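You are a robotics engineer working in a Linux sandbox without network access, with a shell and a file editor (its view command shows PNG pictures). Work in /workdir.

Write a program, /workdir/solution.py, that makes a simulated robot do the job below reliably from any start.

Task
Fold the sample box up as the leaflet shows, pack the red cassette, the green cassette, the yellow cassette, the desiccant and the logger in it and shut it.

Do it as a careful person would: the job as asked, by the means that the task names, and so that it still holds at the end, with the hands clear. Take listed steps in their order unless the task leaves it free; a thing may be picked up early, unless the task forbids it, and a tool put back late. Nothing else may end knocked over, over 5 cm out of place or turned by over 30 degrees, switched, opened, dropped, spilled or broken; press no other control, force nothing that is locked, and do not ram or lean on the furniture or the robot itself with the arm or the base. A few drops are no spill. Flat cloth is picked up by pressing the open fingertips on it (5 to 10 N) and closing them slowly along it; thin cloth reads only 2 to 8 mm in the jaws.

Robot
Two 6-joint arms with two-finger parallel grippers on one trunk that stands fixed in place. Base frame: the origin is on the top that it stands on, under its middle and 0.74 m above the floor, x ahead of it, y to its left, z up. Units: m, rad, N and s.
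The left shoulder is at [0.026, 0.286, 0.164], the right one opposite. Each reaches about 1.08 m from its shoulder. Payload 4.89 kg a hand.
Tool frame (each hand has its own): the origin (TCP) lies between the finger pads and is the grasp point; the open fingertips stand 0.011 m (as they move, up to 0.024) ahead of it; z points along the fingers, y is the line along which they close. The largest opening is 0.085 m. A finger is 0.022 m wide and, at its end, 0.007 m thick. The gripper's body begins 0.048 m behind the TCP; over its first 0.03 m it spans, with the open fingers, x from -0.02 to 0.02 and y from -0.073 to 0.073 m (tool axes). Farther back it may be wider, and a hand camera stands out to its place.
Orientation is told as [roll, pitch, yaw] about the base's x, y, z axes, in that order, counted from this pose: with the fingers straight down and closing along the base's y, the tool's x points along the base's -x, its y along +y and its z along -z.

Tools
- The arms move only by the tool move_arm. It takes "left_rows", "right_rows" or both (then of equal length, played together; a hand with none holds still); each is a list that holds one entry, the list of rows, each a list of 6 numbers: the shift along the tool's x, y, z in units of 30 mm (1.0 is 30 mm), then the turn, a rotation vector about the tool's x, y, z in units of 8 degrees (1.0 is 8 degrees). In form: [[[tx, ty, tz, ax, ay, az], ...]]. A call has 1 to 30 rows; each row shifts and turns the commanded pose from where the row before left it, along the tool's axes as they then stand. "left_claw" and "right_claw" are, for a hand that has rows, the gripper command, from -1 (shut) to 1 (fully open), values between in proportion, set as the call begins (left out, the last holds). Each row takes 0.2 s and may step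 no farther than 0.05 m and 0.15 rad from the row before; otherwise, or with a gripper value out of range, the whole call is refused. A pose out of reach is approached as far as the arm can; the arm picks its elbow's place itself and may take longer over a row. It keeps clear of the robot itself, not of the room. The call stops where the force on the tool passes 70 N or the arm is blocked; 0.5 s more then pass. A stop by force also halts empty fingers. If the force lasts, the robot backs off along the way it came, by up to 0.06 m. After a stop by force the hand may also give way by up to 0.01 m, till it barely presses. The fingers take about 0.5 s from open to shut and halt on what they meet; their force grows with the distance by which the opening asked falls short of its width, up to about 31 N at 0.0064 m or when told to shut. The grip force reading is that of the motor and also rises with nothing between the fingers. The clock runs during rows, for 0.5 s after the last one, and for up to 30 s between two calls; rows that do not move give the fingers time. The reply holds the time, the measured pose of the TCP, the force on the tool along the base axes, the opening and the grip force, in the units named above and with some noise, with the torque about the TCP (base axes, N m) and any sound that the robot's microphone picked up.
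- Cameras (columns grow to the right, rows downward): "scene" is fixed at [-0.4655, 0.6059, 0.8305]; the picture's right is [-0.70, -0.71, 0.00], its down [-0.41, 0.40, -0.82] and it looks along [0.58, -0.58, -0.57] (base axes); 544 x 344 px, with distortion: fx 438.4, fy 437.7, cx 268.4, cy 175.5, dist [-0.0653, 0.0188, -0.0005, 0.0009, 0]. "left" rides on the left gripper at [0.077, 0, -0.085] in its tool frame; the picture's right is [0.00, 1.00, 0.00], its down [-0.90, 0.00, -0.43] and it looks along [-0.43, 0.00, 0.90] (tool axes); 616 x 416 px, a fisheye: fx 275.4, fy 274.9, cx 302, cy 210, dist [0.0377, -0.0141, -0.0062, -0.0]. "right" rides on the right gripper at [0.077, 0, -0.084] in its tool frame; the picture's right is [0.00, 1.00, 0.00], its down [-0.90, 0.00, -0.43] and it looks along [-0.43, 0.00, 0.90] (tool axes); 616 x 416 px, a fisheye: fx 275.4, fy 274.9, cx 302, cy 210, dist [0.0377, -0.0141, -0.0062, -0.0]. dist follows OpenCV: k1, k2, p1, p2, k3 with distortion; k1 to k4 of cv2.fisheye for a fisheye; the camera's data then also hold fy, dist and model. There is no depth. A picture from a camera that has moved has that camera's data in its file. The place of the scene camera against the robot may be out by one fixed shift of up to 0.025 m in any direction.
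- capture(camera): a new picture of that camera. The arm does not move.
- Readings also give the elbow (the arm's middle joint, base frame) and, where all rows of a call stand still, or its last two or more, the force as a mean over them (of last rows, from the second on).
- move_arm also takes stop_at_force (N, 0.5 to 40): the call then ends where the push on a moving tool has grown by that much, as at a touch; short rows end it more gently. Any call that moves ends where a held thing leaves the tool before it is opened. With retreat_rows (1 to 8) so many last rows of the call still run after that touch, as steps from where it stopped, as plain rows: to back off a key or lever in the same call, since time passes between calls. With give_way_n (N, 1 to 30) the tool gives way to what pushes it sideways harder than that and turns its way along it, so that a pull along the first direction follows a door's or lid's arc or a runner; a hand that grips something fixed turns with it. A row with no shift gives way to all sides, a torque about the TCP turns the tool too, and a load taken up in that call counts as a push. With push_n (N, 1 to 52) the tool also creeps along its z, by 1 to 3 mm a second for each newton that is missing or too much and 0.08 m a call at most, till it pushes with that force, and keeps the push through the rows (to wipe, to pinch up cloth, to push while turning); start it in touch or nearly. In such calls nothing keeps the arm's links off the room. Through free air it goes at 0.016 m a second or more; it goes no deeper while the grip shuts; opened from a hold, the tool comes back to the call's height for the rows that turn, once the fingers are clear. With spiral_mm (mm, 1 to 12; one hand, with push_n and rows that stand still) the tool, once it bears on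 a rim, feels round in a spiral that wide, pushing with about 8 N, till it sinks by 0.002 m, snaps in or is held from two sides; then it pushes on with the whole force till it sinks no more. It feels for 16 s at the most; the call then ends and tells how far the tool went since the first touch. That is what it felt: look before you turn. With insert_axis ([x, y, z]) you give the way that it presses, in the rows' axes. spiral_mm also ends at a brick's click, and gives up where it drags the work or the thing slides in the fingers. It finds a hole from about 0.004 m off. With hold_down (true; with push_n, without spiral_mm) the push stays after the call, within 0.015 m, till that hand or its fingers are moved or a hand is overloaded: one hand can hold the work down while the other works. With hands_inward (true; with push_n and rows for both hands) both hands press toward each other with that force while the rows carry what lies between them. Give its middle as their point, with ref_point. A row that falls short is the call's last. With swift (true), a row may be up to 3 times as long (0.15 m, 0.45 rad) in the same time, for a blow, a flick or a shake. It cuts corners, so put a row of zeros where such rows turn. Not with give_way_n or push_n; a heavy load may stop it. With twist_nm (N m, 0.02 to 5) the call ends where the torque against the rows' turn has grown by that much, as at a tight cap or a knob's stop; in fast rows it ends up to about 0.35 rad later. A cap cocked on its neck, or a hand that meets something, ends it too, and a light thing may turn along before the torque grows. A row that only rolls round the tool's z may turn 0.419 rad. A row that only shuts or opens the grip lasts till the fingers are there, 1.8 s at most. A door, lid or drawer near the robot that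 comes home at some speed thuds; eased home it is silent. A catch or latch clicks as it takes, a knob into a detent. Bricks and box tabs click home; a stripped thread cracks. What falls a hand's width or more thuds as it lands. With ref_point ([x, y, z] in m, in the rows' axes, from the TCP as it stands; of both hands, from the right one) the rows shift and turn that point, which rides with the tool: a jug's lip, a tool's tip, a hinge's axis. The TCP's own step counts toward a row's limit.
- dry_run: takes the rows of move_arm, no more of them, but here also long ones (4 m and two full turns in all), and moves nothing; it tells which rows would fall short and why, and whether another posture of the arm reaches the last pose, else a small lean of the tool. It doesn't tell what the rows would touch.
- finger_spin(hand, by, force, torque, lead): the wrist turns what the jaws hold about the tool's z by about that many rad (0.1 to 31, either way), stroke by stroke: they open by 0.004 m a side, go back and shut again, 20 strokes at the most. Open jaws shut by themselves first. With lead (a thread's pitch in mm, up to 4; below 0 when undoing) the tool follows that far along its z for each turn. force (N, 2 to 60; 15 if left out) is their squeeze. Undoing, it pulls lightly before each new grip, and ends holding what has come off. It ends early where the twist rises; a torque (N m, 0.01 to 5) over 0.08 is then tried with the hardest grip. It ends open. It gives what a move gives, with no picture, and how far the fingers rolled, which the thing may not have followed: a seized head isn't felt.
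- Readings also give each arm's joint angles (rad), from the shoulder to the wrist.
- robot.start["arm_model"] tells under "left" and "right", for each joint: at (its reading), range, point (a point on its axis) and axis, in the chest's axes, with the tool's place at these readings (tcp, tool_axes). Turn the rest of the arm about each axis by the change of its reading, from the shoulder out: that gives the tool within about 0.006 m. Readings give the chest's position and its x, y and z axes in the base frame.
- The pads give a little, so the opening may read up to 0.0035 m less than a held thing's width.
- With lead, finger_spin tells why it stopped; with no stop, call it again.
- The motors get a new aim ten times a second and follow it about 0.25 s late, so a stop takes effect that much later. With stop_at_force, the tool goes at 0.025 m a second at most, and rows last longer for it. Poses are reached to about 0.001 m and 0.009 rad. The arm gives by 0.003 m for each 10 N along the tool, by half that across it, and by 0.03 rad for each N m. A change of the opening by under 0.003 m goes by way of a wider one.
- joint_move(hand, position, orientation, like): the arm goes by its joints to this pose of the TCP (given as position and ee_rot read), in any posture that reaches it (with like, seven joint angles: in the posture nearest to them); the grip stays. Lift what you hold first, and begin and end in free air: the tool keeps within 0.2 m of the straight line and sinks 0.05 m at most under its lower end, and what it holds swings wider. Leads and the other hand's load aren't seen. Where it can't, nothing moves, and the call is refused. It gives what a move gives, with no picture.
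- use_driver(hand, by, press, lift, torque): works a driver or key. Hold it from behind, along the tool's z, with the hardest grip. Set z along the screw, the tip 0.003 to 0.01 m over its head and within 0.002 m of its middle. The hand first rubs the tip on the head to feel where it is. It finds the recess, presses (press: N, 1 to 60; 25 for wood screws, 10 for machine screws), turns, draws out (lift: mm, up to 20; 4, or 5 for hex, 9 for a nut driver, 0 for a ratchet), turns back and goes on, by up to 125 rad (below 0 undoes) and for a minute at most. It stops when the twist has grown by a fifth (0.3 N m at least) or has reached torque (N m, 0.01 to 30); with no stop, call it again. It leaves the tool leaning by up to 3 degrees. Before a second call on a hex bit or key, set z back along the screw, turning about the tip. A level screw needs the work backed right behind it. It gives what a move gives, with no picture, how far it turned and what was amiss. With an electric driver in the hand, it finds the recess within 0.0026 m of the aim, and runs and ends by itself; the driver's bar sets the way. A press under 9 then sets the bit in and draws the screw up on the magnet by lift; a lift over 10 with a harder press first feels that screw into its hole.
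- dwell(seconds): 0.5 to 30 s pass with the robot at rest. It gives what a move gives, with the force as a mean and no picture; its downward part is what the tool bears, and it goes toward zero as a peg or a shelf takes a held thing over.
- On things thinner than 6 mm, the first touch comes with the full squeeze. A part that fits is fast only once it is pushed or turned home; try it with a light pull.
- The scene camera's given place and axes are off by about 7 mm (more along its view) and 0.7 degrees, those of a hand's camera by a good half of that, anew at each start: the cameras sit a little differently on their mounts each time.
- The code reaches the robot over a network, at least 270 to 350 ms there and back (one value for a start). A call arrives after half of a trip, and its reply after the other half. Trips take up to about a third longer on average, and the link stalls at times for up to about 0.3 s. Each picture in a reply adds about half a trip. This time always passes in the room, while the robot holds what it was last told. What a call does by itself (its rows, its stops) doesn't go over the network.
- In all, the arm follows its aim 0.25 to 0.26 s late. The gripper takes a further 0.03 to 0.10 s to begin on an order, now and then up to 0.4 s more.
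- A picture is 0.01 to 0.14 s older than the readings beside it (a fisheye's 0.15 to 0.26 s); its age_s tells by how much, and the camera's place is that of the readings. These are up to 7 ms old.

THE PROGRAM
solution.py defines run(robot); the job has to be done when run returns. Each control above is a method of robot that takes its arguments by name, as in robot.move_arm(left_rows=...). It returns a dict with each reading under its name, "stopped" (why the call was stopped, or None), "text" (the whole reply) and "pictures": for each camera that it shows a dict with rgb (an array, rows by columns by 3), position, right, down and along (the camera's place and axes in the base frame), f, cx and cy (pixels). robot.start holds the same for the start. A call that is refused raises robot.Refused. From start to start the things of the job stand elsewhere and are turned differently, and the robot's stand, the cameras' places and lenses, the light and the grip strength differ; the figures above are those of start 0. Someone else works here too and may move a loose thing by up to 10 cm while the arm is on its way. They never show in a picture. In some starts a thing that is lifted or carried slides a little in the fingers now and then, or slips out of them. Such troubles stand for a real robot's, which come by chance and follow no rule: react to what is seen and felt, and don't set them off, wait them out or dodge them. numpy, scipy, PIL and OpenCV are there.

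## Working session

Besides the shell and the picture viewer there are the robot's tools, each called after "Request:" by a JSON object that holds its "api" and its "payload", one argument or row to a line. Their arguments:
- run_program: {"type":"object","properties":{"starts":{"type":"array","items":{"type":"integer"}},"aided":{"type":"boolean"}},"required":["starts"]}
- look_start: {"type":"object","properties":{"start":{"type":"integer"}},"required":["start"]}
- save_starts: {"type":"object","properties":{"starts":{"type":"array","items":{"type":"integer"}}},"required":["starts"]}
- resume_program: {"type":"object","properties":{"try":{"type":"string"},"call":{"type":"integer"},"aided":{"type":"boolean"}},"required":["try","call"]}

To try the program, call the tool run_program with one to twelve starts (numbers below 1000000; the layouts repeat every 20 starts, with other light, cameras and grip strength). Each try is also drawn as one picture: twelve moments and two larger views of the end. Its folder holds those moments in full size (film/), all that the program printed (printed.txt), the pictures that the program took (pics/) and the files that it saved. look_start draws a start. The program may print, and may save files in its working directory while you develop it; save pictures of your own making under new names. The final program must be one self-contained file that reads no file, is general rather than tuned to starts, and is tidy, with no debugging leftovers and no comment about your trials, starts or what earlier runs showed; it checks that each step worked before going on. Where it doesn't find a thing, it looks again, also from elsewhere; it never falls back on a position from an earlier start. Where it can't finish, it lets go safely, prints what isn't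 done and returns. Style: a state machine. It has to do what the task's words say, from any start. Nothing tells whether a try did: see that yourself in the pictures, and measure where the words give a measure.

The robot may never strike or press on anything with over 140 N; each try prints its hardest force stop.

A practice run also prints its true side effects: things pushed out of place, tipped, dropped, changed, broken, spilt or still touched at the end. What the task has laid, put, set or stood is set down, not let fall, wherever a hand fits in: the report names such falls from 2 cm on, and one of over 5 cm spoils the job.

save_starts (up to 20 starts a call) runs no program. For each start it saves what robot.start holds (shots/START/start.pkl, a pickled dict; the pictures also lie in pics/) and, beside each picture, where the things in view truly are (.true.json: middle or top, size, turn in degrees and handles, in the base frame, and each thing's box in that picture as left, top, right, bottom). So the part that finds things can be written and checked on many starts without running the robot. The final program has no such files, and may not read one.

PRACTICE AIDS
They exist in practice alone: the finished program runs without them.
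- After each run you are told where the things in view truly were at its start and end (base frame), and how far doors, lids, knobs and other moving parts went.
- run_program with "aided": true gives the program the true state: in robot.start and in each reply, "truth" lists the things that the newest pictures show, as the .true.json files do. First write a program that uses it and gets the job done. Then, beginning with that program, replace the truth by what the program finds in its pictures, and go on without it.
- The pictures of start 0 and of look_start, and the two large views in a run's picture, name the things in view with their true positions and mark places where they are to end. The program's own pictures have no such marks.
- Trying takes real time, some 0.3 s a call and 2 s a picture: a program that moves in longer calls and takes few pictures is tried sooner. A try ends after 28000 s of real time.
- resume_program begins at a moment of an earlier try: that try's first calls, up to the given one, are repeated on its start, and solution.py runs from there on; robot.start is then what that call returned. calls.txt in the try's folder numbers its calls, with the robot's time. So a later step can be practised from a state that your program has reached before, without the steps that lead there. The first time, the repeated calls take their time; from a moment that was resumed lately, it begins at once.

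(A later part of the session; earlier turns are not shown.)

View /workdir/v/s0.png

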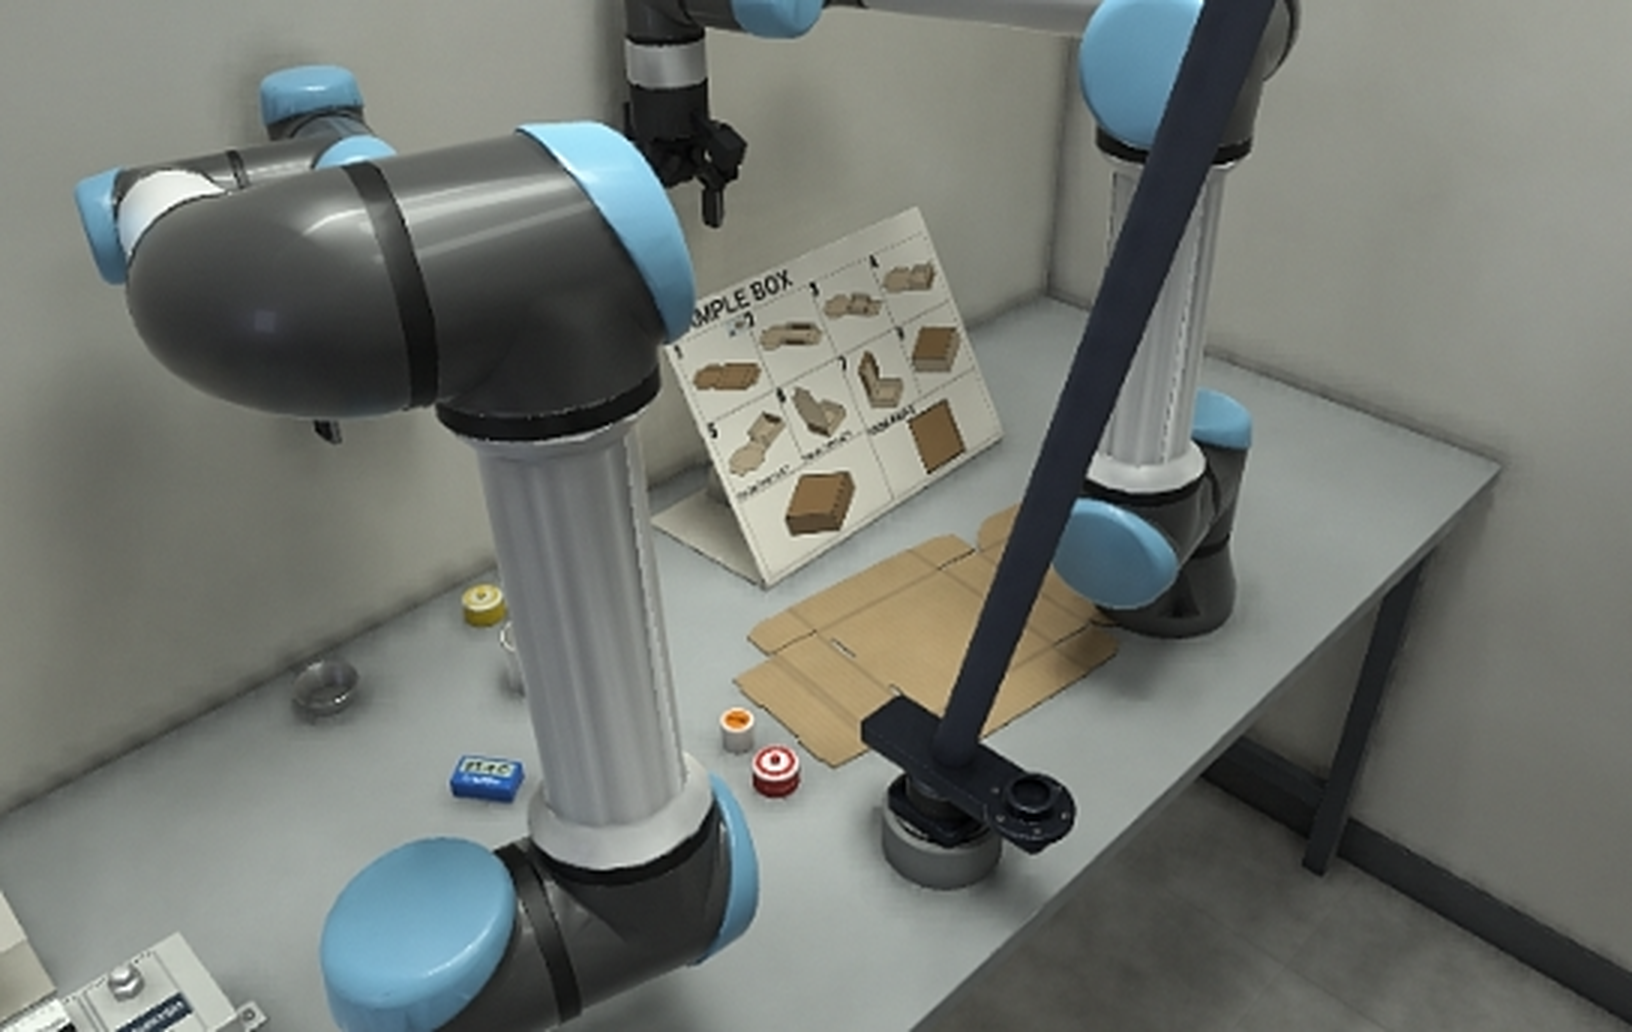

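View /workdir/v/all_scene_0.png

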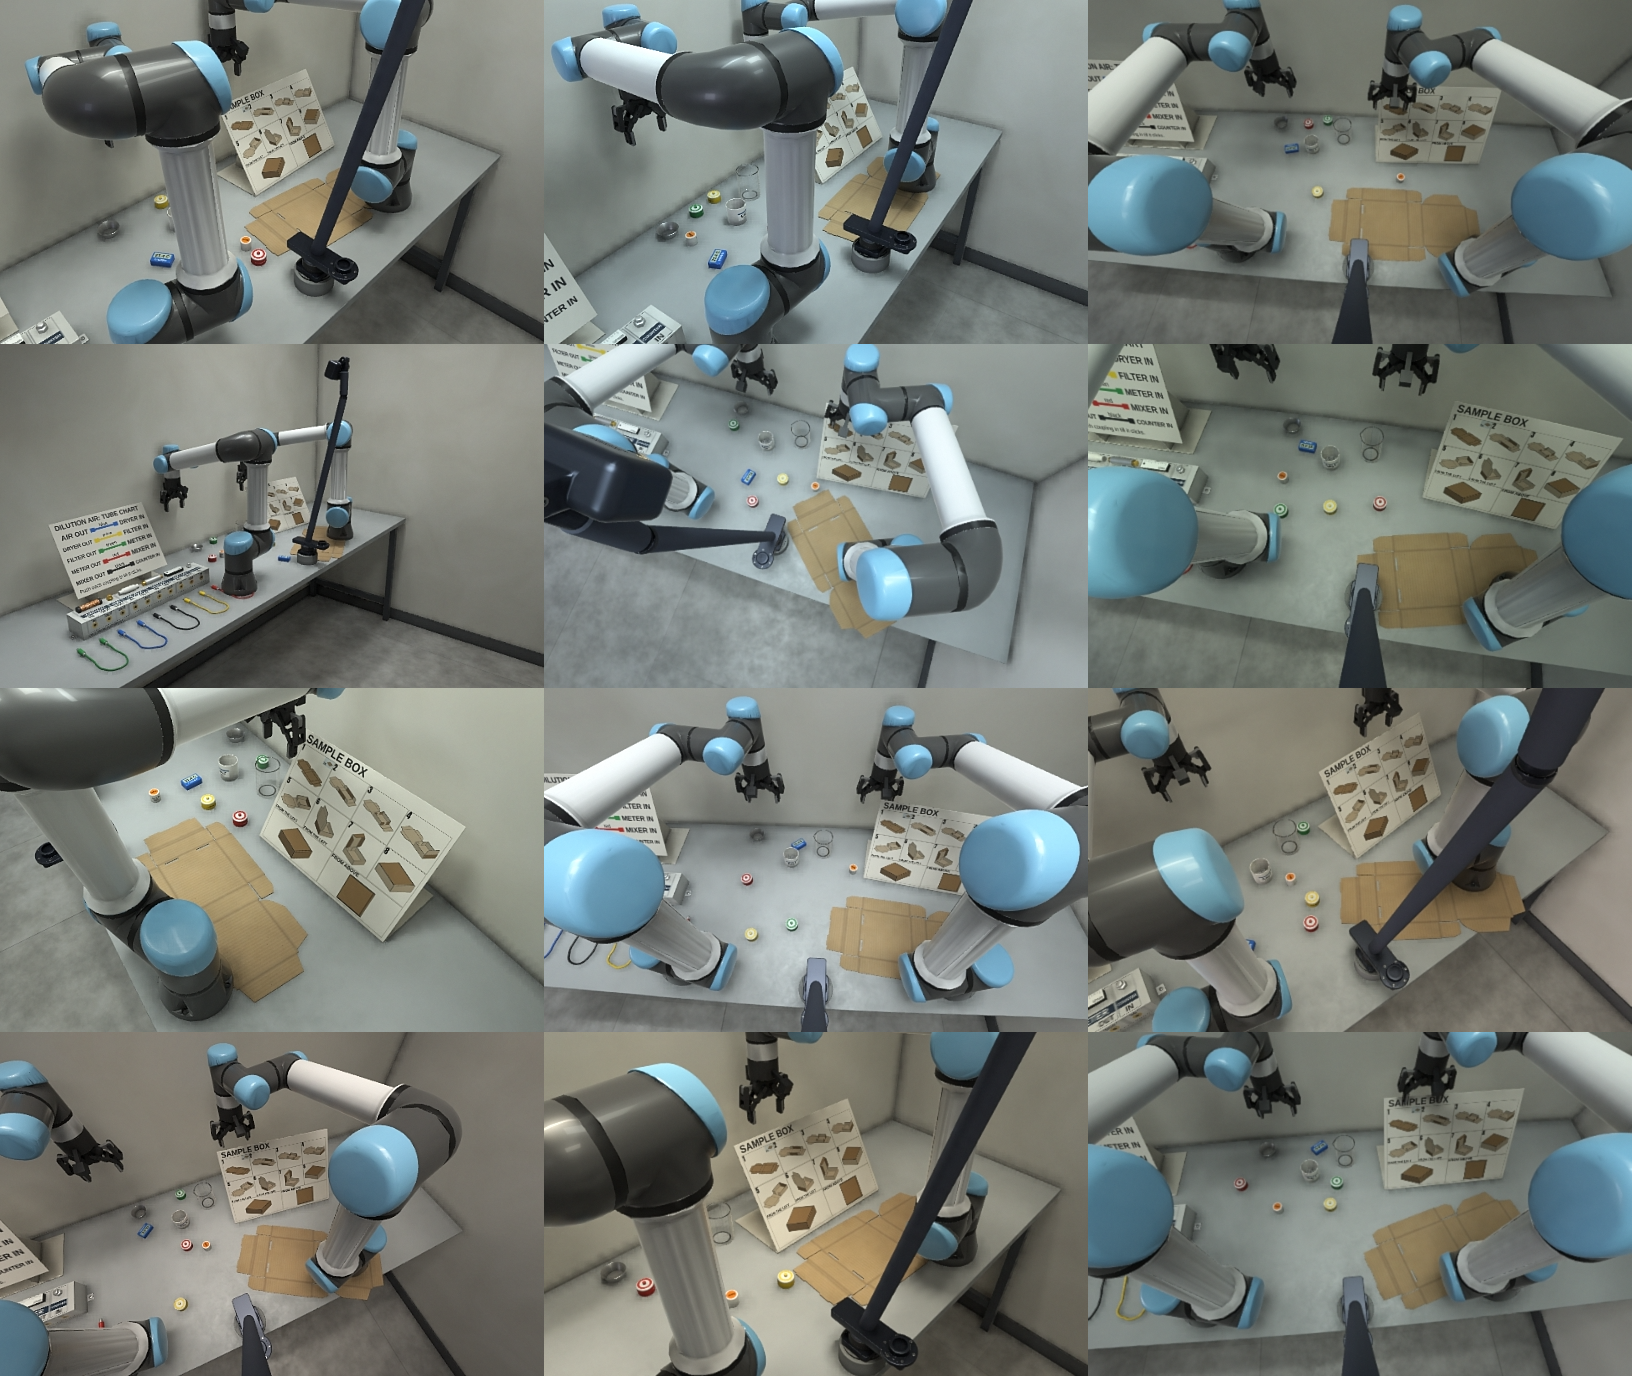

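```bash
cd /workdir; python3 -c "
from PIL import Image
import pickle
W,H=816,516
im=Image.new('RGB',(W*2,H*2))
for i,s in enumerate((8,4,16,3)):
    d=pickle.load(open(f'shots/{s}/start.pkl','rb'))
    print(s,d['arm_model']['right']['point'][0],d['arm_model']['left']['point'][0], d['pictures']['scene']['rgb'].shape)
    im.paste(Image.fromarray(d['pictures']['scene']['rgb']).resize((W,H),Image.LANCZOS),((i%2)*W,(i//2)*H))
im.save('v/a.png')
for s in range(20):
    d=pickle.load(open(f'shots/{s}/start.pkl','rb'))
    print(s,d['arm_model']['right']['point'][0],d['arm_model']['left']['point'][0], [(c,p['rgb'].shape,p['f'],p['model']) for c,p in d['pictures'].items()])
"
```

```text
8 [0.06, -0.42, 0.0] [0.06, 0.42, 0.0] (344, 544, 3)
4 [0.06, -0.42, 0.0] [0.06, 0.42, 0.0] (344, 544, 3)
16 [0.06, -0.42, 0.0] [0.06, 0.42, 0.0] (344, 544, 3)
3 [0.06, -0.42, 0.0] [0.06, 0.42, 0.0] (344, 544, 3)
0 [0.06, -0.42, 0.0] [0.06, 0.42, 0.0] [('scene', (344, 544, 3), 438.4, 'radial'), ('right', (416, 616, 3), 275.4, 'fisheye'), ('left', (416, 616, 3), 275.4, 'fisheye')]
1 [0.06, -0.42, 0.0] [0.06, 0.42, 0.0] [('scene', (344, 544, 3), 438.4, 'radial'), ('right', (416, 616, 3), 275.4, 'fisheye'), ('left', (416, 616, 3), 275.4, 'fisheye')]
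2 [0.06, -0.42, 0.0] [0.06, 0.42, 0.0] [('scene', (344, 544, 3), 242.7, 'radial'), ('right', (416, 616, 3), 275.4, 'fisheye'), ('left', (416, 616, 3), 275.4, 'fisheye')]
3 [0.06, -0.42, 0.0] [0.06, 0.42, 0.0] [('scene', (344, 544, 3), 438.4, 'radial'), ('right', (416, 616, 3), 275.4, 'fisheye'), ('left', (416, 616, 3), 275.4, 'fisheye')]
4 [0.06, -0.42, 0.0] [0.06, 0.42, 0.0] [('scene', (344, 544, 3), 305.0, 'radial'), ('right', (416, 616, 3), 275.4, 'fisheye'), ('left', (416, 616, 3), 275.4, 'fisheye')]
5 [0.06, -0.42, 0.0] [0.06, 0.42, 0.0] [('scene', (344, 544, 3), 286.7, 'radial'), ('right', (416, 616, 3), 275.4, 'fisheye'), ('left', (416, 616, 3), 275.4, 'fisheye')]
6 [0.06, -0.42, 0.0] [0.06, 0.42, 0.0] [('scene', (344, 544, 3), 398.1, 'radial'), ('right', (416, 616, 3), 275.4, 'fisheye'), ('left', (416, 616, 3), 275.4, 'fisheye')]
7 [0.06, -0.42, 0.0] [0.06, 0.42, 0.0] [('scene', (344, 544, 3), 248.0, 'radial'), ('right', (416, 616, 3), 275.4, 'fisheye'), ('left', (416, 616, 3), 275.4, 'fisheye')]
8 [0.06, -0.42, 0.0] [0.06, 0.42, 0.0] [('scene', (344, 544, 3), 367.3, 'radial'), ('right', (416, 616, 3), 275.4, 'fisheye'), ('left', (416, 616, 3), 275.4, 'fisheye')]
9 [0.06, -0.42, 0.0] [0.06, 0.42, 0.0] [('scene', (344, 544, 3), 230.0, 'radial'), ('right', (416, 616, 3), 275.4, 'fisheye'), ('left', (416, 616, 3), 275.4, 'fisheye')]
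10 [0.06, -0.42, 0.0] [0.06, 0.42, 0.0] [('scene', (344, 544, 3), 438.4, 'radial'), ('right', (416, 616, 3), 275.4, 'fisheye'), ('left', (416, 616, 3), 275.4, 'fisheye')]
11 [0.06, -0.42, 0.0] [0.06, 0.42, 0.0] [('scene', (344, 544, 3), 277.7, 'radial'), ('right', (416, 616, 3), 275.4, 'fisheye'), ('left', (416, 616, 3), 275.4, 'fisheye')]
12 [0.06, -0.42, 0.0] [0.06, 0.42, 0.0] [('scene', (344, 544, 3), 438.4, 'radial'), ('right', (416, 616, 3), 275.4, 'fisheye'), ('left', (416, 616, 3), 275.4, 'fisheye')]
13 [0.06, -0.42, 0.0] [0.06, 0.42, 0.0] [('scene', (344, 544, 3), 438.4, 'radial'), ('right', (416, 616, 3), 275.4, 'fisheye'), ('left', (416, 616, 3), 275.4, 'fisheye')]
14 [0.06, -0.42, 0.0] [0.06, 0.42, 0.0] [('scene', (344, 544, 3), 232.6, 'radial'), ('right', (416, 616, 3), 275.4, 'fisheye'), ('left', (416, 616, 3), 275.4, 'fisheye')]
15 [0.06, -0.42, 0.0] [0.06, 0.42, 0.0] [('scene', (344, 544, 3), 438.4, 'radial'), ('right', (416, 616, 3), 275.4, 'fisheye'), ('left', (416, 616, 3), 275.4, 'fisheye')]
16 [0.06, -0.42, 0.0] [0.06, 0.42, 0.0] [('scene', (344, 544, 3), 350.2, 'radial'), ('right', (416, 616, 3), 275.4, 'fisheye'), ('left', (416, 616, 3), 275.4, 'fisheye')]
17 [0.06, -0.42, 0.0] [0.06, 0.42, 0.0] [('scene', (344, 544, 3), 438.4, 'radial'), ('right', (416, 616, 3), 275.4, 'fisheye'), ('left', (416, 616, 3), 275.4, 'fisheye')]
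18 [0.06, -0.42, 0.0] [0.06, 0.42, 0.0] [('scene', (344, 544, 3), 418.5, 'radial'), ('right', (416, 616, 3), 275.4, 'fisheye'), ('left', (416, 616, 3), 275.4, 'fisheye')]
19 [0.06, -0.42, 0.0] [0.06, 0.42, 0.0] [('scene', (344, 544, 3), 438.4, 'radial'), ('right', (416, 616, 3), 275.4, 'fisheye'), ('left', (416, 616, 3), 275.4, 'fisheye')]
```

View /workdir/v/a.png

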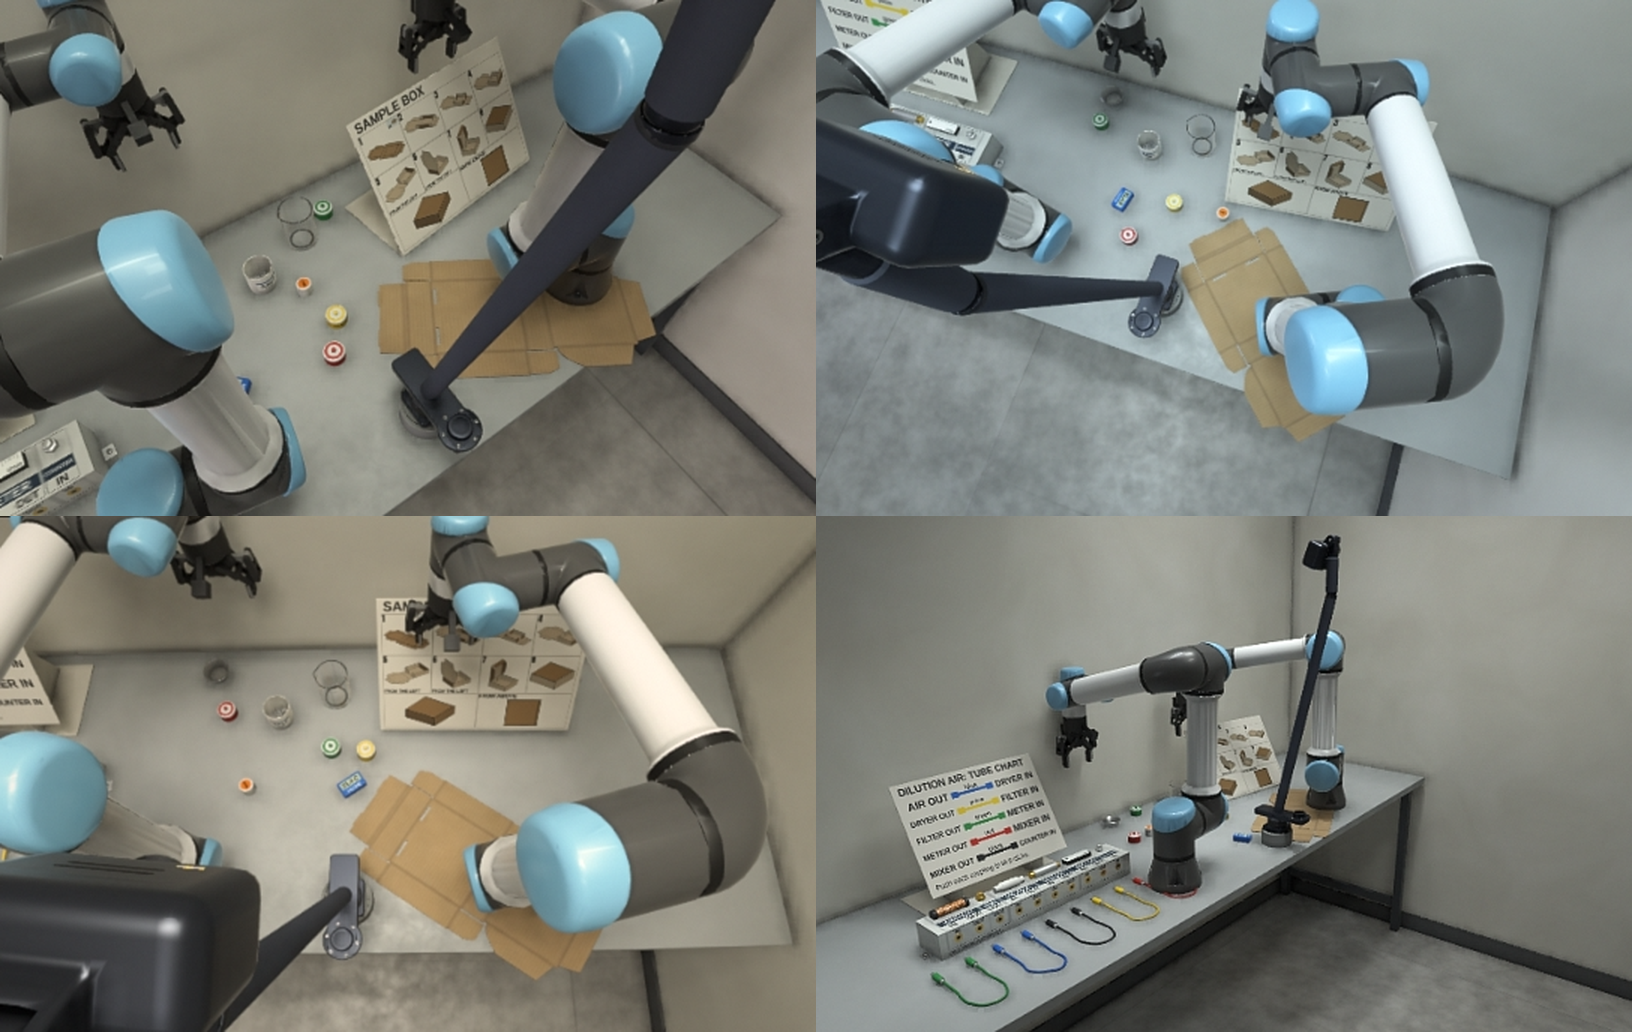

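View /workdir/v/all_scene_1.png

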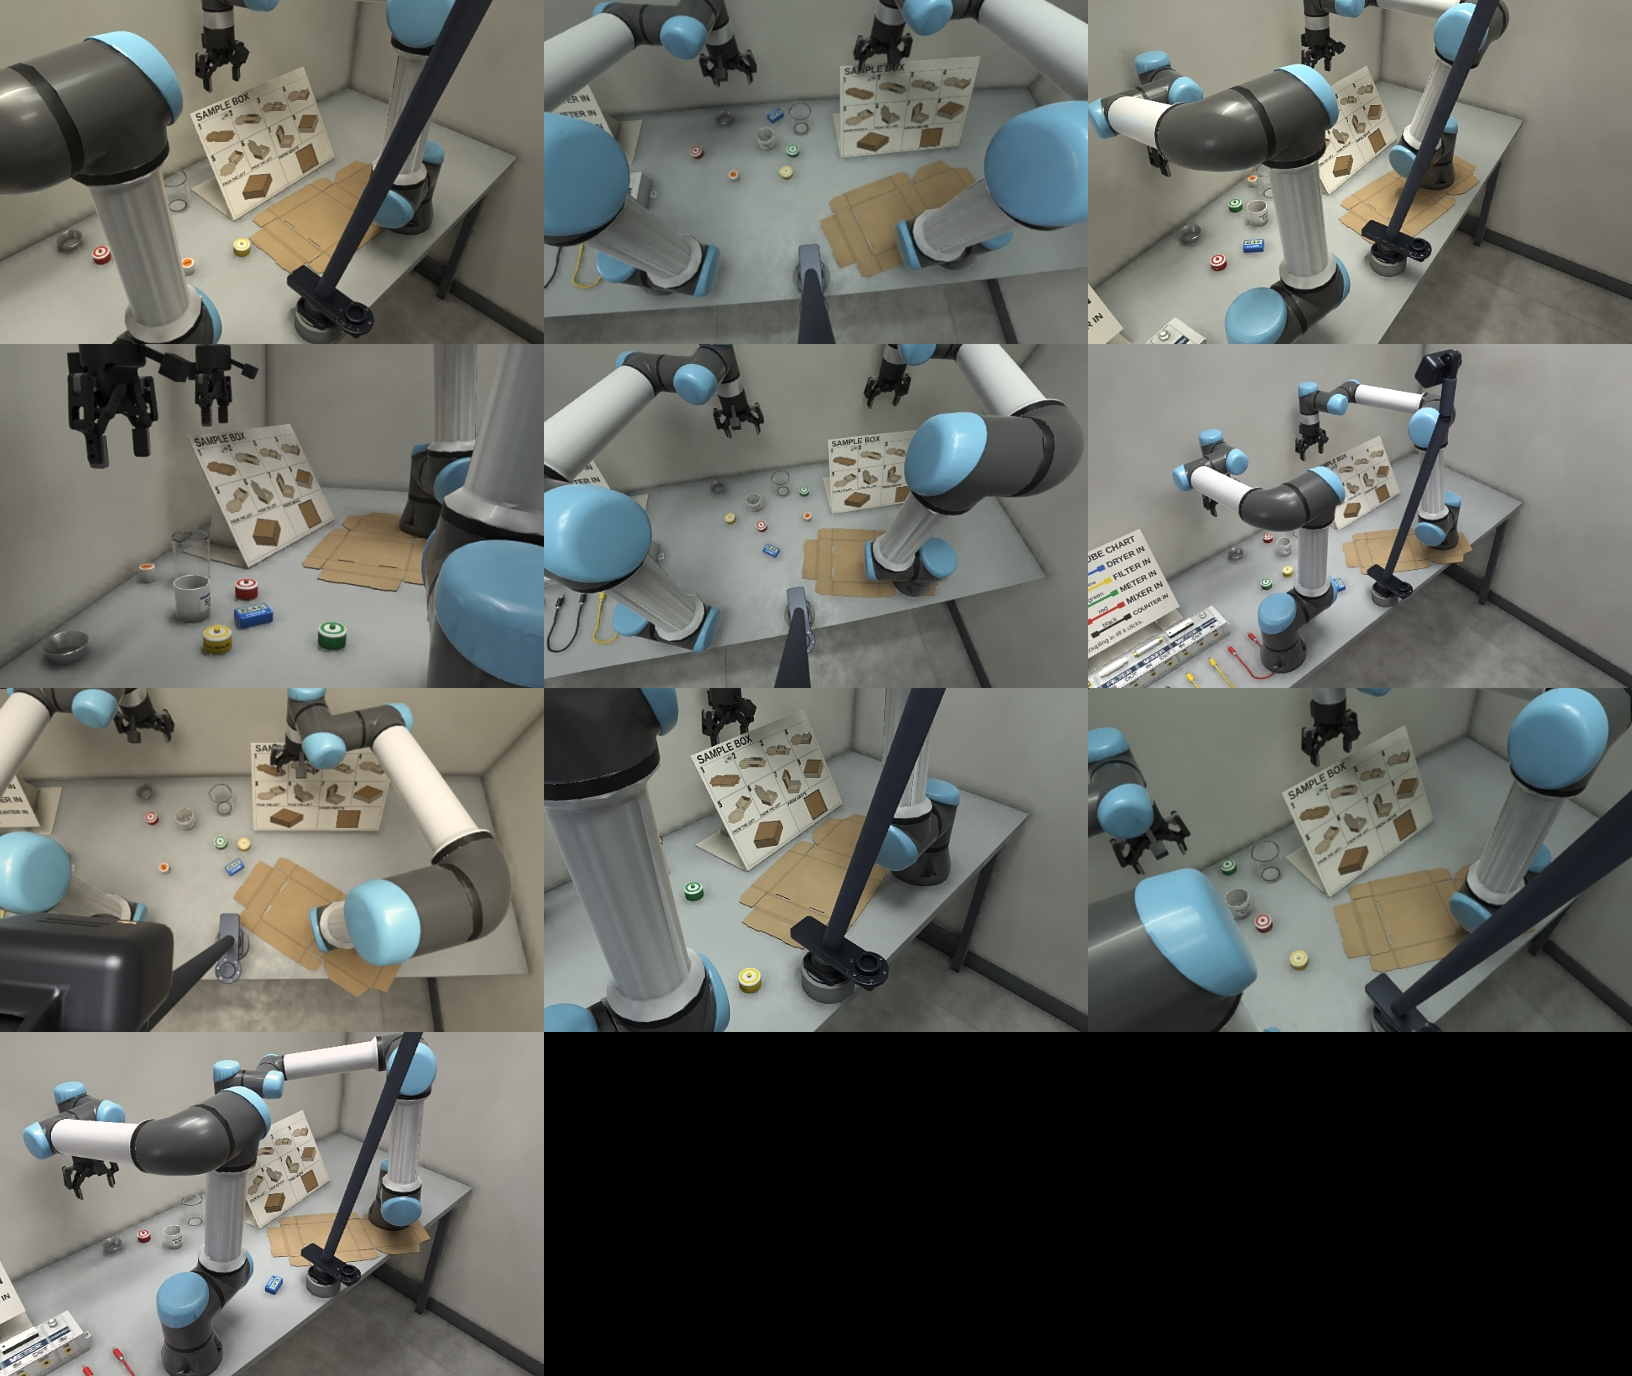

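```bash
cd /workdir; cat > solution.py <<'E'
import numpy as np, os, sys, pickle
from scipy.spatial.transform import Rotation as Rot
from PIL import Image
R0=np.diag([-1.,1.,-1.])
def rpy(r,p,y): return Rot.from_euler('xyz',[r,p,y]).as_matrix()@R0
class B:
    def __init__(s,robot):
        s.r=robot; s.last=robot.start
        s.cmd={h:(np.array(s.last[h+'_position']),rpy(*s.last[h+'_ee_rot'])) for h in('left','right')}
    def rows(s,h,p,R,step=0.04,ang=0.13):
        p0,Ra=s.cmd[h]
        rv=Rot.from_matrix(Ra.T@R).as_rotvec()
        n=int(max(1,np.ceil(np.linalg.norm(p-p0)/step),np.ceil(np.linalg.norm(rv)/ang)))
        out=[];Rc=Ra
        for i in range(n):
            out.append(list(Rc.T@(p-p0)/n/0.03)+list(rv/n/np.radians(8)))
            Rc=Rc@Rot.from_rotvec(rv/n).as_matrix()
        return out
    def go(s,h,p,R,**k):
        rows=s.rows(h,np.array(p,float),R)
        for i in range(0,len(rows),30):
            r=s.r.move_arm(**{h+'_rows':[rows[i:i+30]]},**k)
        s.last=r
        s.cmd[h]=(np.array(p,float),R)
        print(r['text'],list(r.get('pictures',{}).keys()))
        return r
def run(robot):
    print(os.getcwd(),os.listdir('.'),os.path.exists('/workdir/shots'),sys.version)
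    print(dir(robot))
    print(robot.start.get('truth'))
    b=B(robot)
    b.go('right',[0.53,-0.6,0.45],rpy(0,0,0))
    b.go('left',[0.3,-0.1,0.35],rpy(0,0,0))
    b.go('left',[0.27,-0.17,0.25],rpy(0,0.3,0))
    r=robot.capture(camera='left'); print(r.keys(), r['text'], r.get('truth'))
    b.go('left',[0.30,-0.25,0.30],rpy(0,-0.2,0))
    robot.capture(camera='left')
    b.go('left',[0.34,-0.25,0.22],rpy(0,-0.4,0))
    robot.capture(camera='left')
    b.go('left',[0.36,-0.36,0.24],rpy(0,-0.4,0))
    robot.capture(camera='left')
    b.go('left',[0.38,-0.44,0.24],rpy(0,-0.4,0))
    robot.capture(camera='left')
    b.go('left',[0.31,-0.38,0.16],rpy(0,-0.4,0))
    robot.capture(camera='left')
    robot.capture(camera='scene')
E
```

```text
(no output)
```

Request:
{"api": "run_program", "payload": {
  "starts": [0],
  "aided": true
}}

```text
start 0: the program ran to its end; ended at 17 s after 15 calls; force stops 0; side effects: none; picture: runs/002_start0/film.png
truly, at the start (base frame, m): sample box middle [0.178, -0.197, 0.002], turned 173.0 degrees; red cassette middle [0.149, 0.048, 0.016], turned -90.0 degrees; sample box inside top [0.178, -0.199, 0.003], turned 173.0 degrees; green cassette middle [0.262, 0.117, 0.016], turned -131.0 degrees; yellow cassette middle [0.533, 0.096, 0.016], turned 31.0 degrees; desiccant middle [0.209, 0.038, 0.015], turned 30.0 degrees; logger middle [0.324, 0.231, 0.01], turned -144.0 degrees; salt pot middle [0.409, 0.115, 0.03], turned -79.0 degrees; weighing dish middle [0.529, 0.275, 0.012], turned -95.0 degrees; spare beaker middle [0.468, -0.005, 0.048], turned -93.0 degrees; leaflet middle [0.459, -0.342, 0.133], turned -88.0 degrees; sample box left side middle [0.284, -0.209, 0.002], turned to 0.0 degrees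 (shut 90.0, open 0.0); sample box left front ear middle [0.297, -0.098, 0.002], turned to -0.0 degrees (shut 90.0, open 0.0); sample box left back ear middle [0.271, -0.32, 0.002], turned to 0.0 degrees (shut 90.0, open 0.0)
truly, at the end (base frame, m): sample box middle [0.178, -0.197, 0.002], turned 173.0 degrees; red cassette middle [0.149, 0.048, 0.016], turned -90.0 degrees; sample box inside top [0.178, -0.199, 0.003], turned 173.0 degrees; green cassette middle [0.262, 0.117, 0.016], turned -131.0 degrees; yellow cassette middle [0.533, 0.096, 0.016], turned 31.0 degrees; desiccant middle [0.209, 0.038, 0.015], turned 30.0 degrees; logger middle [0.324, 0.231, 0.01], turned -144.0 degrees; leaflet middle [0.459, -0.342, 0.133], turned -88.0 degrees; sample box left side middle [0.284, -0.209, 0.002], turned to 0.0 degrees (shut 90.0, open 0.0); sample box left back ear middle [0.271, -0.32, 0.002], turned to 0.0 degrees (shut 90.0, open 0.0); sample box left front ear middle [0.297, -0.098, 0.002], turned to -0.0 degrees (shut 90.0, open 0.0); sample box back wall middle [0.166, -0.308, 0.002], turned to -0.0 degrees (shut 90.0, open 0.0); sample box front wall middle [0.191, -0.086, 0.002], turned to -0.0 degrees (shut 90.0, open 0.0); sample box wall top middle [0.194, -0.058, 0.002], turned to -0.0 degrees (shut 90.0, open 0.0); sample box left lid wing middle [0.249, -0.428, 0.002], turned to 0.0 degrees (shut 90.0, open 0.0); sample box inner wall middle [0.197, -0.03, 0.002], turned to 0.0 degrees (shut 90.0, open 0.0)
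truly, parts that move: sample box left side turns from 90 (shut) to 0 (open) degrees: 0 at the start, 0 to 0 on the way, 0 at the end; sample box left front ear turns from 90 (shut) to 0 (open) degrees: -0 at the start, -0 to -0 on the way, -0 at the end; sample box left back ear turns from 90 (shut) to 0 (open) degrees: 0 at the start, 0 to 0 on the way, 0 at the end; sample box front wall turns from 90 (shut) to 0 (open) degrees: -0 at the start, -0 to -0 on the way, -0 at the end; sample box wall top turns from 90 (shut) to 0 (open) degrees: -0 at the start, -0 to -0 on the way, -0 at the end; sample box inner wall turns from 90 (shut) to 0 (open) degrees: 0 at the start, 0 to 0 on the way, 0 at the end; sample box right front ear turns from 90 (shut) to 0 (open) degrees: -0 at the start, -0 to -0 on the way, -0 at the end; sample box back wall turns from 90 (shut) to 0 (open) degrees: -0 at the start, -0 to -0 on the way, -0 at the end
nt angles: [1.059, 0.442, 0.0, 1.204, 1.691, 1.649, 1.056]
left_elbow: [0.1416, 0.2594, 0.5491]
left hand out of reach, approached as far as the arm can: row 1 (row 1: the arm would meet the other arm; short by 0.038 m and 0.0 rad)
right_position: [0.528, -0.5988, 0.4505]
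right_ee_rot: [0.0, 0.0, 0.0]
right_force: [-0.4, -0.1, 0.1]
right_wrist_torque: [-0.01, 0.05, -0.01]
right_opening: 0.0853
right_grasp_force: 0.1
right_joint angles: [-0.635, 0.01, 0.0, 1.293, 1.304, 1.571, -0.635]
right_elbow: [0.0685, -0.4154, 0.5893]
left joints allow a turn about the tool's z of: [0.0, -1.92]
chest position: [-0.0002, -0.0001, 0.164]
chest axes: [[1.0, 0.0, 0.0], [0.0, 1.0, 0.0], [0.0, 0.0, 1.0]] []
t: 14.0
left_position: [0.2949, -0.2321, 0.2831]
left_ee_rot: [-0.002, -0.092, 0.0]
left_force: [-0.5, -0.4, 0.0]
left_wrist_torque: [-0.01, 0.0, 0.04]
left_opening: 0.0851
left_grasp_force: 0.1
left_joint angles: [1.059, 0.442, 0.0, 1.204, 1.691, 1.649, 1.056]
left_elbow: [0.1416, 0.2594, 0.5491]
left hand out of reach, approached as far as the arm can: row 1 (row 1: the arm would meet the other arm; short by 0.028 m and 0.0 rad)
right_position: [0.528, -0.5989, 0.4505]
right_ee_rot: [0.0, 0.0, 0.0]
right_force: [0.1, -0.3, -0.2]
right_wrist_torque: [-0.01, -0.01, 0.04]
right_opening: 0.0853
right_grasp_force: 0.1
right_joint angles: [-0.635, 0.01, 0.0, 1.293, 1.304, 1.571, -0.635]
right_elbow: [0.0685, -0.4154, 0.5893]
left joints allow a turn about the tool's z of: [0.0, -1.92]
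chest position: [-0.0002, -0.0001, 0.164]
chest axes: [[1.0, 0.0, 0.0], [0.0, 1.0, 0.0], [0.0, 0.0, 1.0]] []
t: 15.4
left_position: [0.2949, -0.2321, 0.283]
left_ee_rot: [-0.002, -0.092, -0.001]
left_force: [-0.3, -0.7, -0.2]
left_wrist_torque: [-0.01, 0.05, 0.03]
left_opening: 0.0851
left_grasp_force: 0.1
left_joint angles: [1.059, 0.442, 0.0, 1.204, 1.691, 1.649, 1.056]
left_elbow: [0.1416, 0.2594, 0.5491]
left hand out of reach, approached as far as the arm can: row 1 (row 1: the arm would meet the other arm; short by 0.031 m and 0.0 rad)
right_position: [0.528, -0.5989, 0.4505]
right_ee_rot: [0.0, 0.0, 0.0]
right_force: [-0.2, 0.2, 0.3]
right_wrist_torque: [0.0, -0.02, 0.0]
right_opening: 0.0853
right_grasp_force: 0.0
right_joint angles: [-0.635, 0.01, 0.0, 1.293, 1.304, 1.571, -0.635]
right_elbow: [0.0685, -0.4154, 0.5893]
left joints allow a turn about the tool's z of: [0.0, -1.92]
chest position: [-0.0002, -0.0001, 0.164]
chest axes: [[1.0, 0.0, 0.0], [0.0, 1.0, 0.0], [0.0, 0.0, 1.0]] []
```

```bash
cd /workdir; ls -R runs/002_start0; head -c 5000 runs/002_start0/printed.txt; cat runs/002_start0/calls.txt | cut -c1-300
```

```text
runs/002_start0:
calls.txt
film
film.png
pics
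printed.txt
solution.py

runs/002_start0/film:
00_0s.png
01_0s.png
02_6s.png
03_6s.png
04_6s.png
05_11s.png
06_11s.png
07_16s.png
08_16s.png
09_16s.png
10_17s.png
11_17s.png

runs/002_start0/pics:
000_left.json
000_left.png
000_right.json
000_right.png
000_scene.json
000_scene.png
005_left.json
005_left.png
007_left.json
007_left.png
010_left.json
010_left.png
012_left.json
012_left.png
014_left.json
014_left.png
016_left.json
016_left.png
017_scene.json
017_scene.png
/workdir/runs/002_start0 ['.link', 'solution.py', 'printed.txt', 'pics'] True 3.13.15 (main, Aug  5 2026, 12:25:43) [GCC 15.3.0]
['Refused', '__class__', '__delattr__', '__dict__', '__dir__', '__doc__', '__eq__', '__firstlineno__', '__format__', '__ge__', '__getattr__', '__getattribute__', '__getstate__', '__gt__', '__hash__', '__init__', '__init_subclass__', '__le__', '__lt__', '__module__', '__ne__', '__new__', '__reduce__', '__reduce_ex__', '__repr__', '__setattr__', '__sizeof__', '__static_attributes__', '__str__', '__subclasshook__', '__weakref__', '_answer', '_n', 'start']
[{'name': 'sample box', 'centre': [0.178, -0.197, 0.002], 'size': [0.163, 0.173, 0.003], 'yaw': 173.0, 'tilt': 0, 'foot_top_z': [0.0, 0.003]}, {'name': 'red cassette', 'centre': [0.149, 0.048, 0.016], 'size': [0.041, 0.041, 0.032], 'yaw': -90.0, 'tilt': 0, 'foot_top_z': [0.0, 0.032]}, {'name': 'sample box inside', 'top': [0.178, -0.199, 0.003], 'size': [0.136, 0.136], 'yaw': 173.0}, {'name': 'green cassette', 'centre': [0.262, 0.117, 0.016], 'size': [0.041, 0.041, 0.032], 'yaw': -131.0, 'tilt': 0, 'foot_top_z': [0.0, 0.032]}, {'name': 'yellow cassette', 'centre': [0.533, 0.096, 0.016], 'size': [0.041, 0.041, 0.032], 'yaw': 31.0, 'tilt': 0, 'foot_top_z': [0.0, 0.032]}, {'name': 'desiccant', 'centre': [0.209, 0.038, 0.015], 'size': [0.03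, 0.03, 0.03], 'yaw': 30.0, 'tilt': 0, 'foot_top_z': [0.0, 0.03]}, {'name': 'logger', 'centre': [0.324, 0.231, 0.01], 'size': [0.056, 0.034, 0.02], 'yaw': -144.0, 'tilt': 0, 'foot_top_z': [0.0, 0.02]}, {'name': 'salt pot', 'centre': [0.409, 0.115, 0.03], 'size': [0.058, 0.057, 0.06], 'yaw': -79.0, 'tilt': 0, 'foot_top_z': [0.0, 0.06]}, {'name': 'weighing dish', 'centre': [0.529, 0.275, 0.012], 'size': [0.062, 0.06, 0.023], 'yaw': -95.0, 'tilt': 0, 'foot_top_z': [0.0, 0.023]}, {'name': 'spare beaker', 'centre': [0.468, -0.005, 0.048], 'size': [0.075, 0.071, 0.095], 'yaw': -93.0, 'tilt': 0, 'foot_top_z': [0.0, 0.095]}, {'name': 'leaflet', 'centre': [0.459, -0.342, 0.133], 'size': [0.42, 0.193, 0.265], 'yaw': -88.0, 'tilt': 0, 'foot_top_z': [0.0, 0.265]}, {'name': 'sample box left side', 'centre': [0.284, -0.209, 0.002], 'moves': 'turns', 'axis': [-0.11, -0.99, 0.0], 'pivot': [0.259, -0.207, 0.002], 'now': 0.0, 'shut_open': [90.0, 0.0]}, {'name': 'sample box left front ear', 'centre': [0.297, -0.098, 0.002], 'handles': [[0.29, -0.074, 0.002]], 'moves': 'turns', 'axis': [0.99, -0.11, 0.0], 'pivot': [0.294, -0.127, 0.002], 'now': -0.0, 'shut_open': [90.0, 0.0]}, {'name': 'sample box left back ear', 'centre': [0.271, -0.32, 0.002], 'handles': [[0.259, -0.34, 0.002]], 'moves': 'turns', 'axis': [-0.99, 0.11, 0.0], 'pivot': [0.275, -0.292, 0.002], 'now': 0.0, 'shut_open': [90.0, 0.0]}]
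t: 2.9
left_position: [0.5373, 0.1612, 0.2666]
left_ee_rot: [0.0, 0.0, 0.0]
left_force: [0.6, -0.4, -0.9]
left_wrist_torque: [-0.05, 0.0, 0.0]
left_opening: 0.0851
left_grasp_force: 0.0
left_joint angles: [0.248, 0.099, 0.0, 1.672, 1.772, 1.571, 0.248]
left_elbow: [0.1001, 0.403, 0.5888]
right_position: [0.528, -0.5992, 0.4506]
right_ee_rot: [0.003, -0.002, 0.0]
right_force: [0.1, 0.2, -0.2]
right_wrist_torque: [0.02, -0.01, -0.01]
right_opening: 0.0853
right_grasp_force: 0.1
right_joint angles: [-0.639, 0.012, 0.0, 1.292, 1.302, 1.567, -0.639]
right_elbow: [0.0685, -0.4154, 0.5893]
right joints allow a turn about the tool's z of: [3.665, -2.269]
chest position: [-0.0002, -0.0001, 0.164]
chest axes: [[1.0, -0.0001, 0.0], [0.0001, 1.0, 0.0], [0.0, 0.0, 1.0]] []
t: 5.7
left_position: [0.2988, -0.1012, 0.3496]
left_ee_rot: [0.004, -0.002, 0.0]
left_force: [0.0, -0.4, 0.1]
left_wrist_torque: [0.02, 0.0, 0.04]
left_opening: 0.0851
left_grasp_force: 0.0
left_joint angles: [0.908, 0.155, 0.0, 1.395, 1.55, 1.574, 0.908]
left_elbow: [0.096, 0.3638, 0.5828]
right_position: [0.528, -0.5991, 0.4503]
right_ee_rot: [0.0, 0.0, 0.0]
right_force: [-0.1, 0.1, -0.3]
right_wrist_torque: [0.01, 0.0, -0.02]
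right_opening: 0.0853
right_grasp_force: 0.0
right_joint angles: [-0.635, 0.012, 0.0, 1.293, 1.304, 1.571, -0.635]
right_elbow: [0.0685, -0.4154, 0.5893]
left joints allow a turn about the tool's z of: [3.84, -2.094]
chest position: [-0.0002, -0.0001, 0.164]
chest axes: [[1.0, 0.0, 0.0], [0.0, 1.0, 0.0], [0.0, 0.0, 1.0]] []
t: 7.4
left_position: [0.2716, -0.17, 0.2491]
left_ee_rot: [0.003, 0.3, 0.004]
left_force: [-0.3, -0.5, 0.0]
left_wrist_torque: [0.02, 0.0, 0.0]
left_opening: 0.0851
left_grasp_force: 0.0
left_joint angles: [0.918, 0.375, 0.0, 1.351, 1.538, 1.335, 0.899]
left_elbow: [0.1482, 0.2915, 0.5603]
right_position: [0.5279, -0.599, 0.4505]
right_ee_rot: [0.0, 0.0, 0.0]
right_force: [-0.5, -0.2, 0.0]
right_wrist_torque: [0.04, -0.02, 0.01]
right_opening: 0.0853
right_grasp_force: 0.1
right_joint angles: [-0.635, 0.01, 0.0, 1.293, 1.304, 1.571, -0.635]
right_elbow: [0.0685, -0.4154, 0.5893]
left joints allow a turn about the tool's z of: [3.84, -2.094]
chest position: [-0.0002, -0.0001, 0.164]
chest axes: [[1.0, -0.0001, 0.0], [0.0001, 1.01 2.9 s move_arm
2 5.7 s move_arm
3 7.4 s move_arm
4 7.7 s capture
5 9.5 s move_arm
6 9.8 s capture
7 11.0 s move_arm
8 11.3 s capture
9 12.5 s move_arm
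10 12.8 s capture
11 14.0 s move_arm
12 14.3 s capture
13 15.4 s move_arm
14 15.8 s capture
15 16.2 s capture
```

View /workdir/runs/002_start0/film.png

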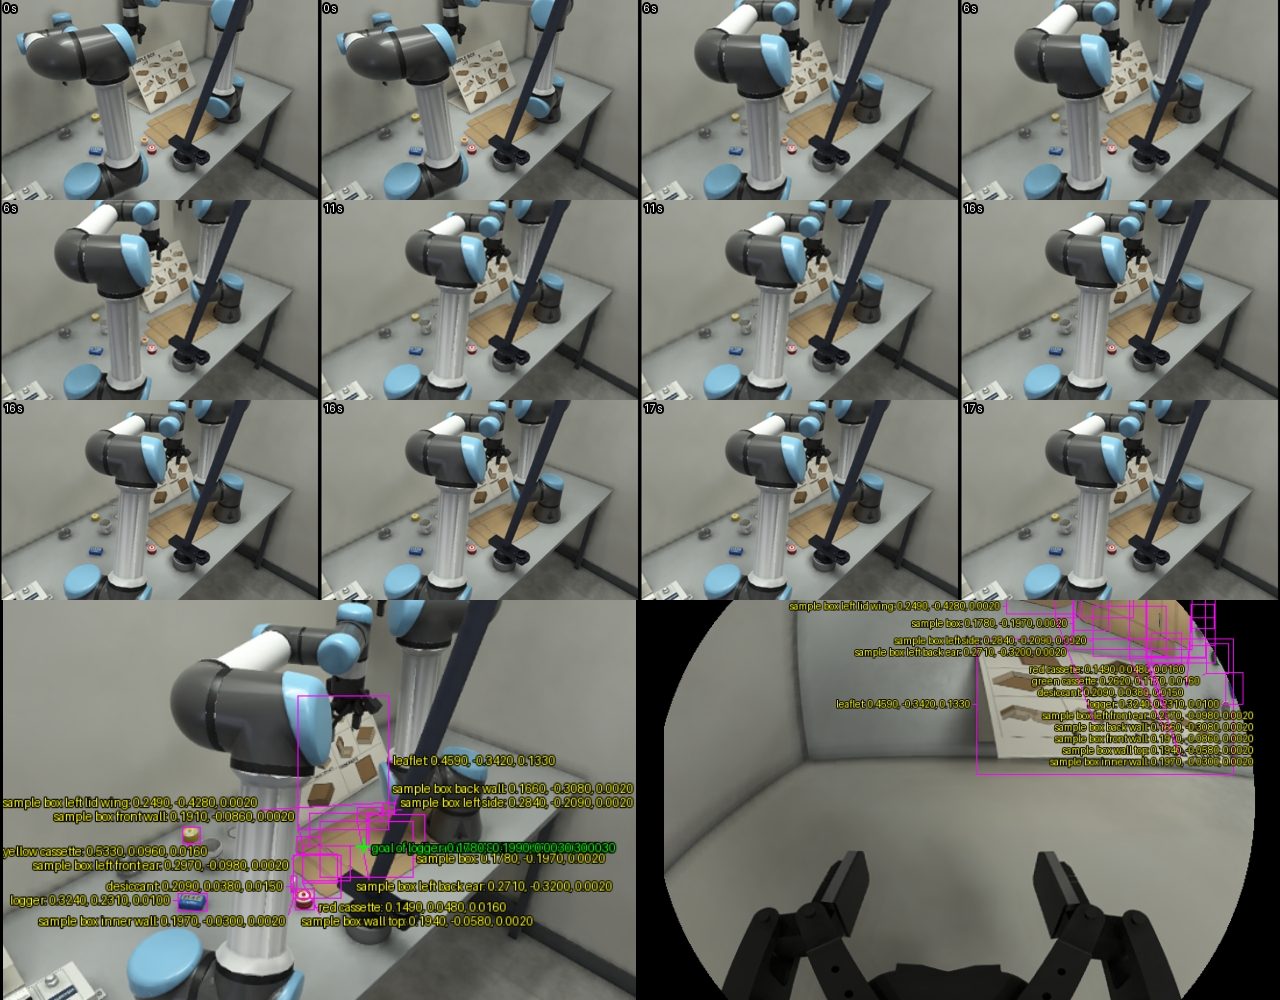

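```bash
cd /workdir; python3 -c "
from PIL import Image
a=Image.open('runs/002_start0/pics/005_left.png').rotate(180).resize((1232,832),Image.LANCZOS);a.save('v/a.png')
a=Image.open('runs/002_start0/pics/007_left.png').rotate(180).resize((1848,1248),Image.LANCZOS);a.save('v/b.png')
"
```

```text
(no output)
```

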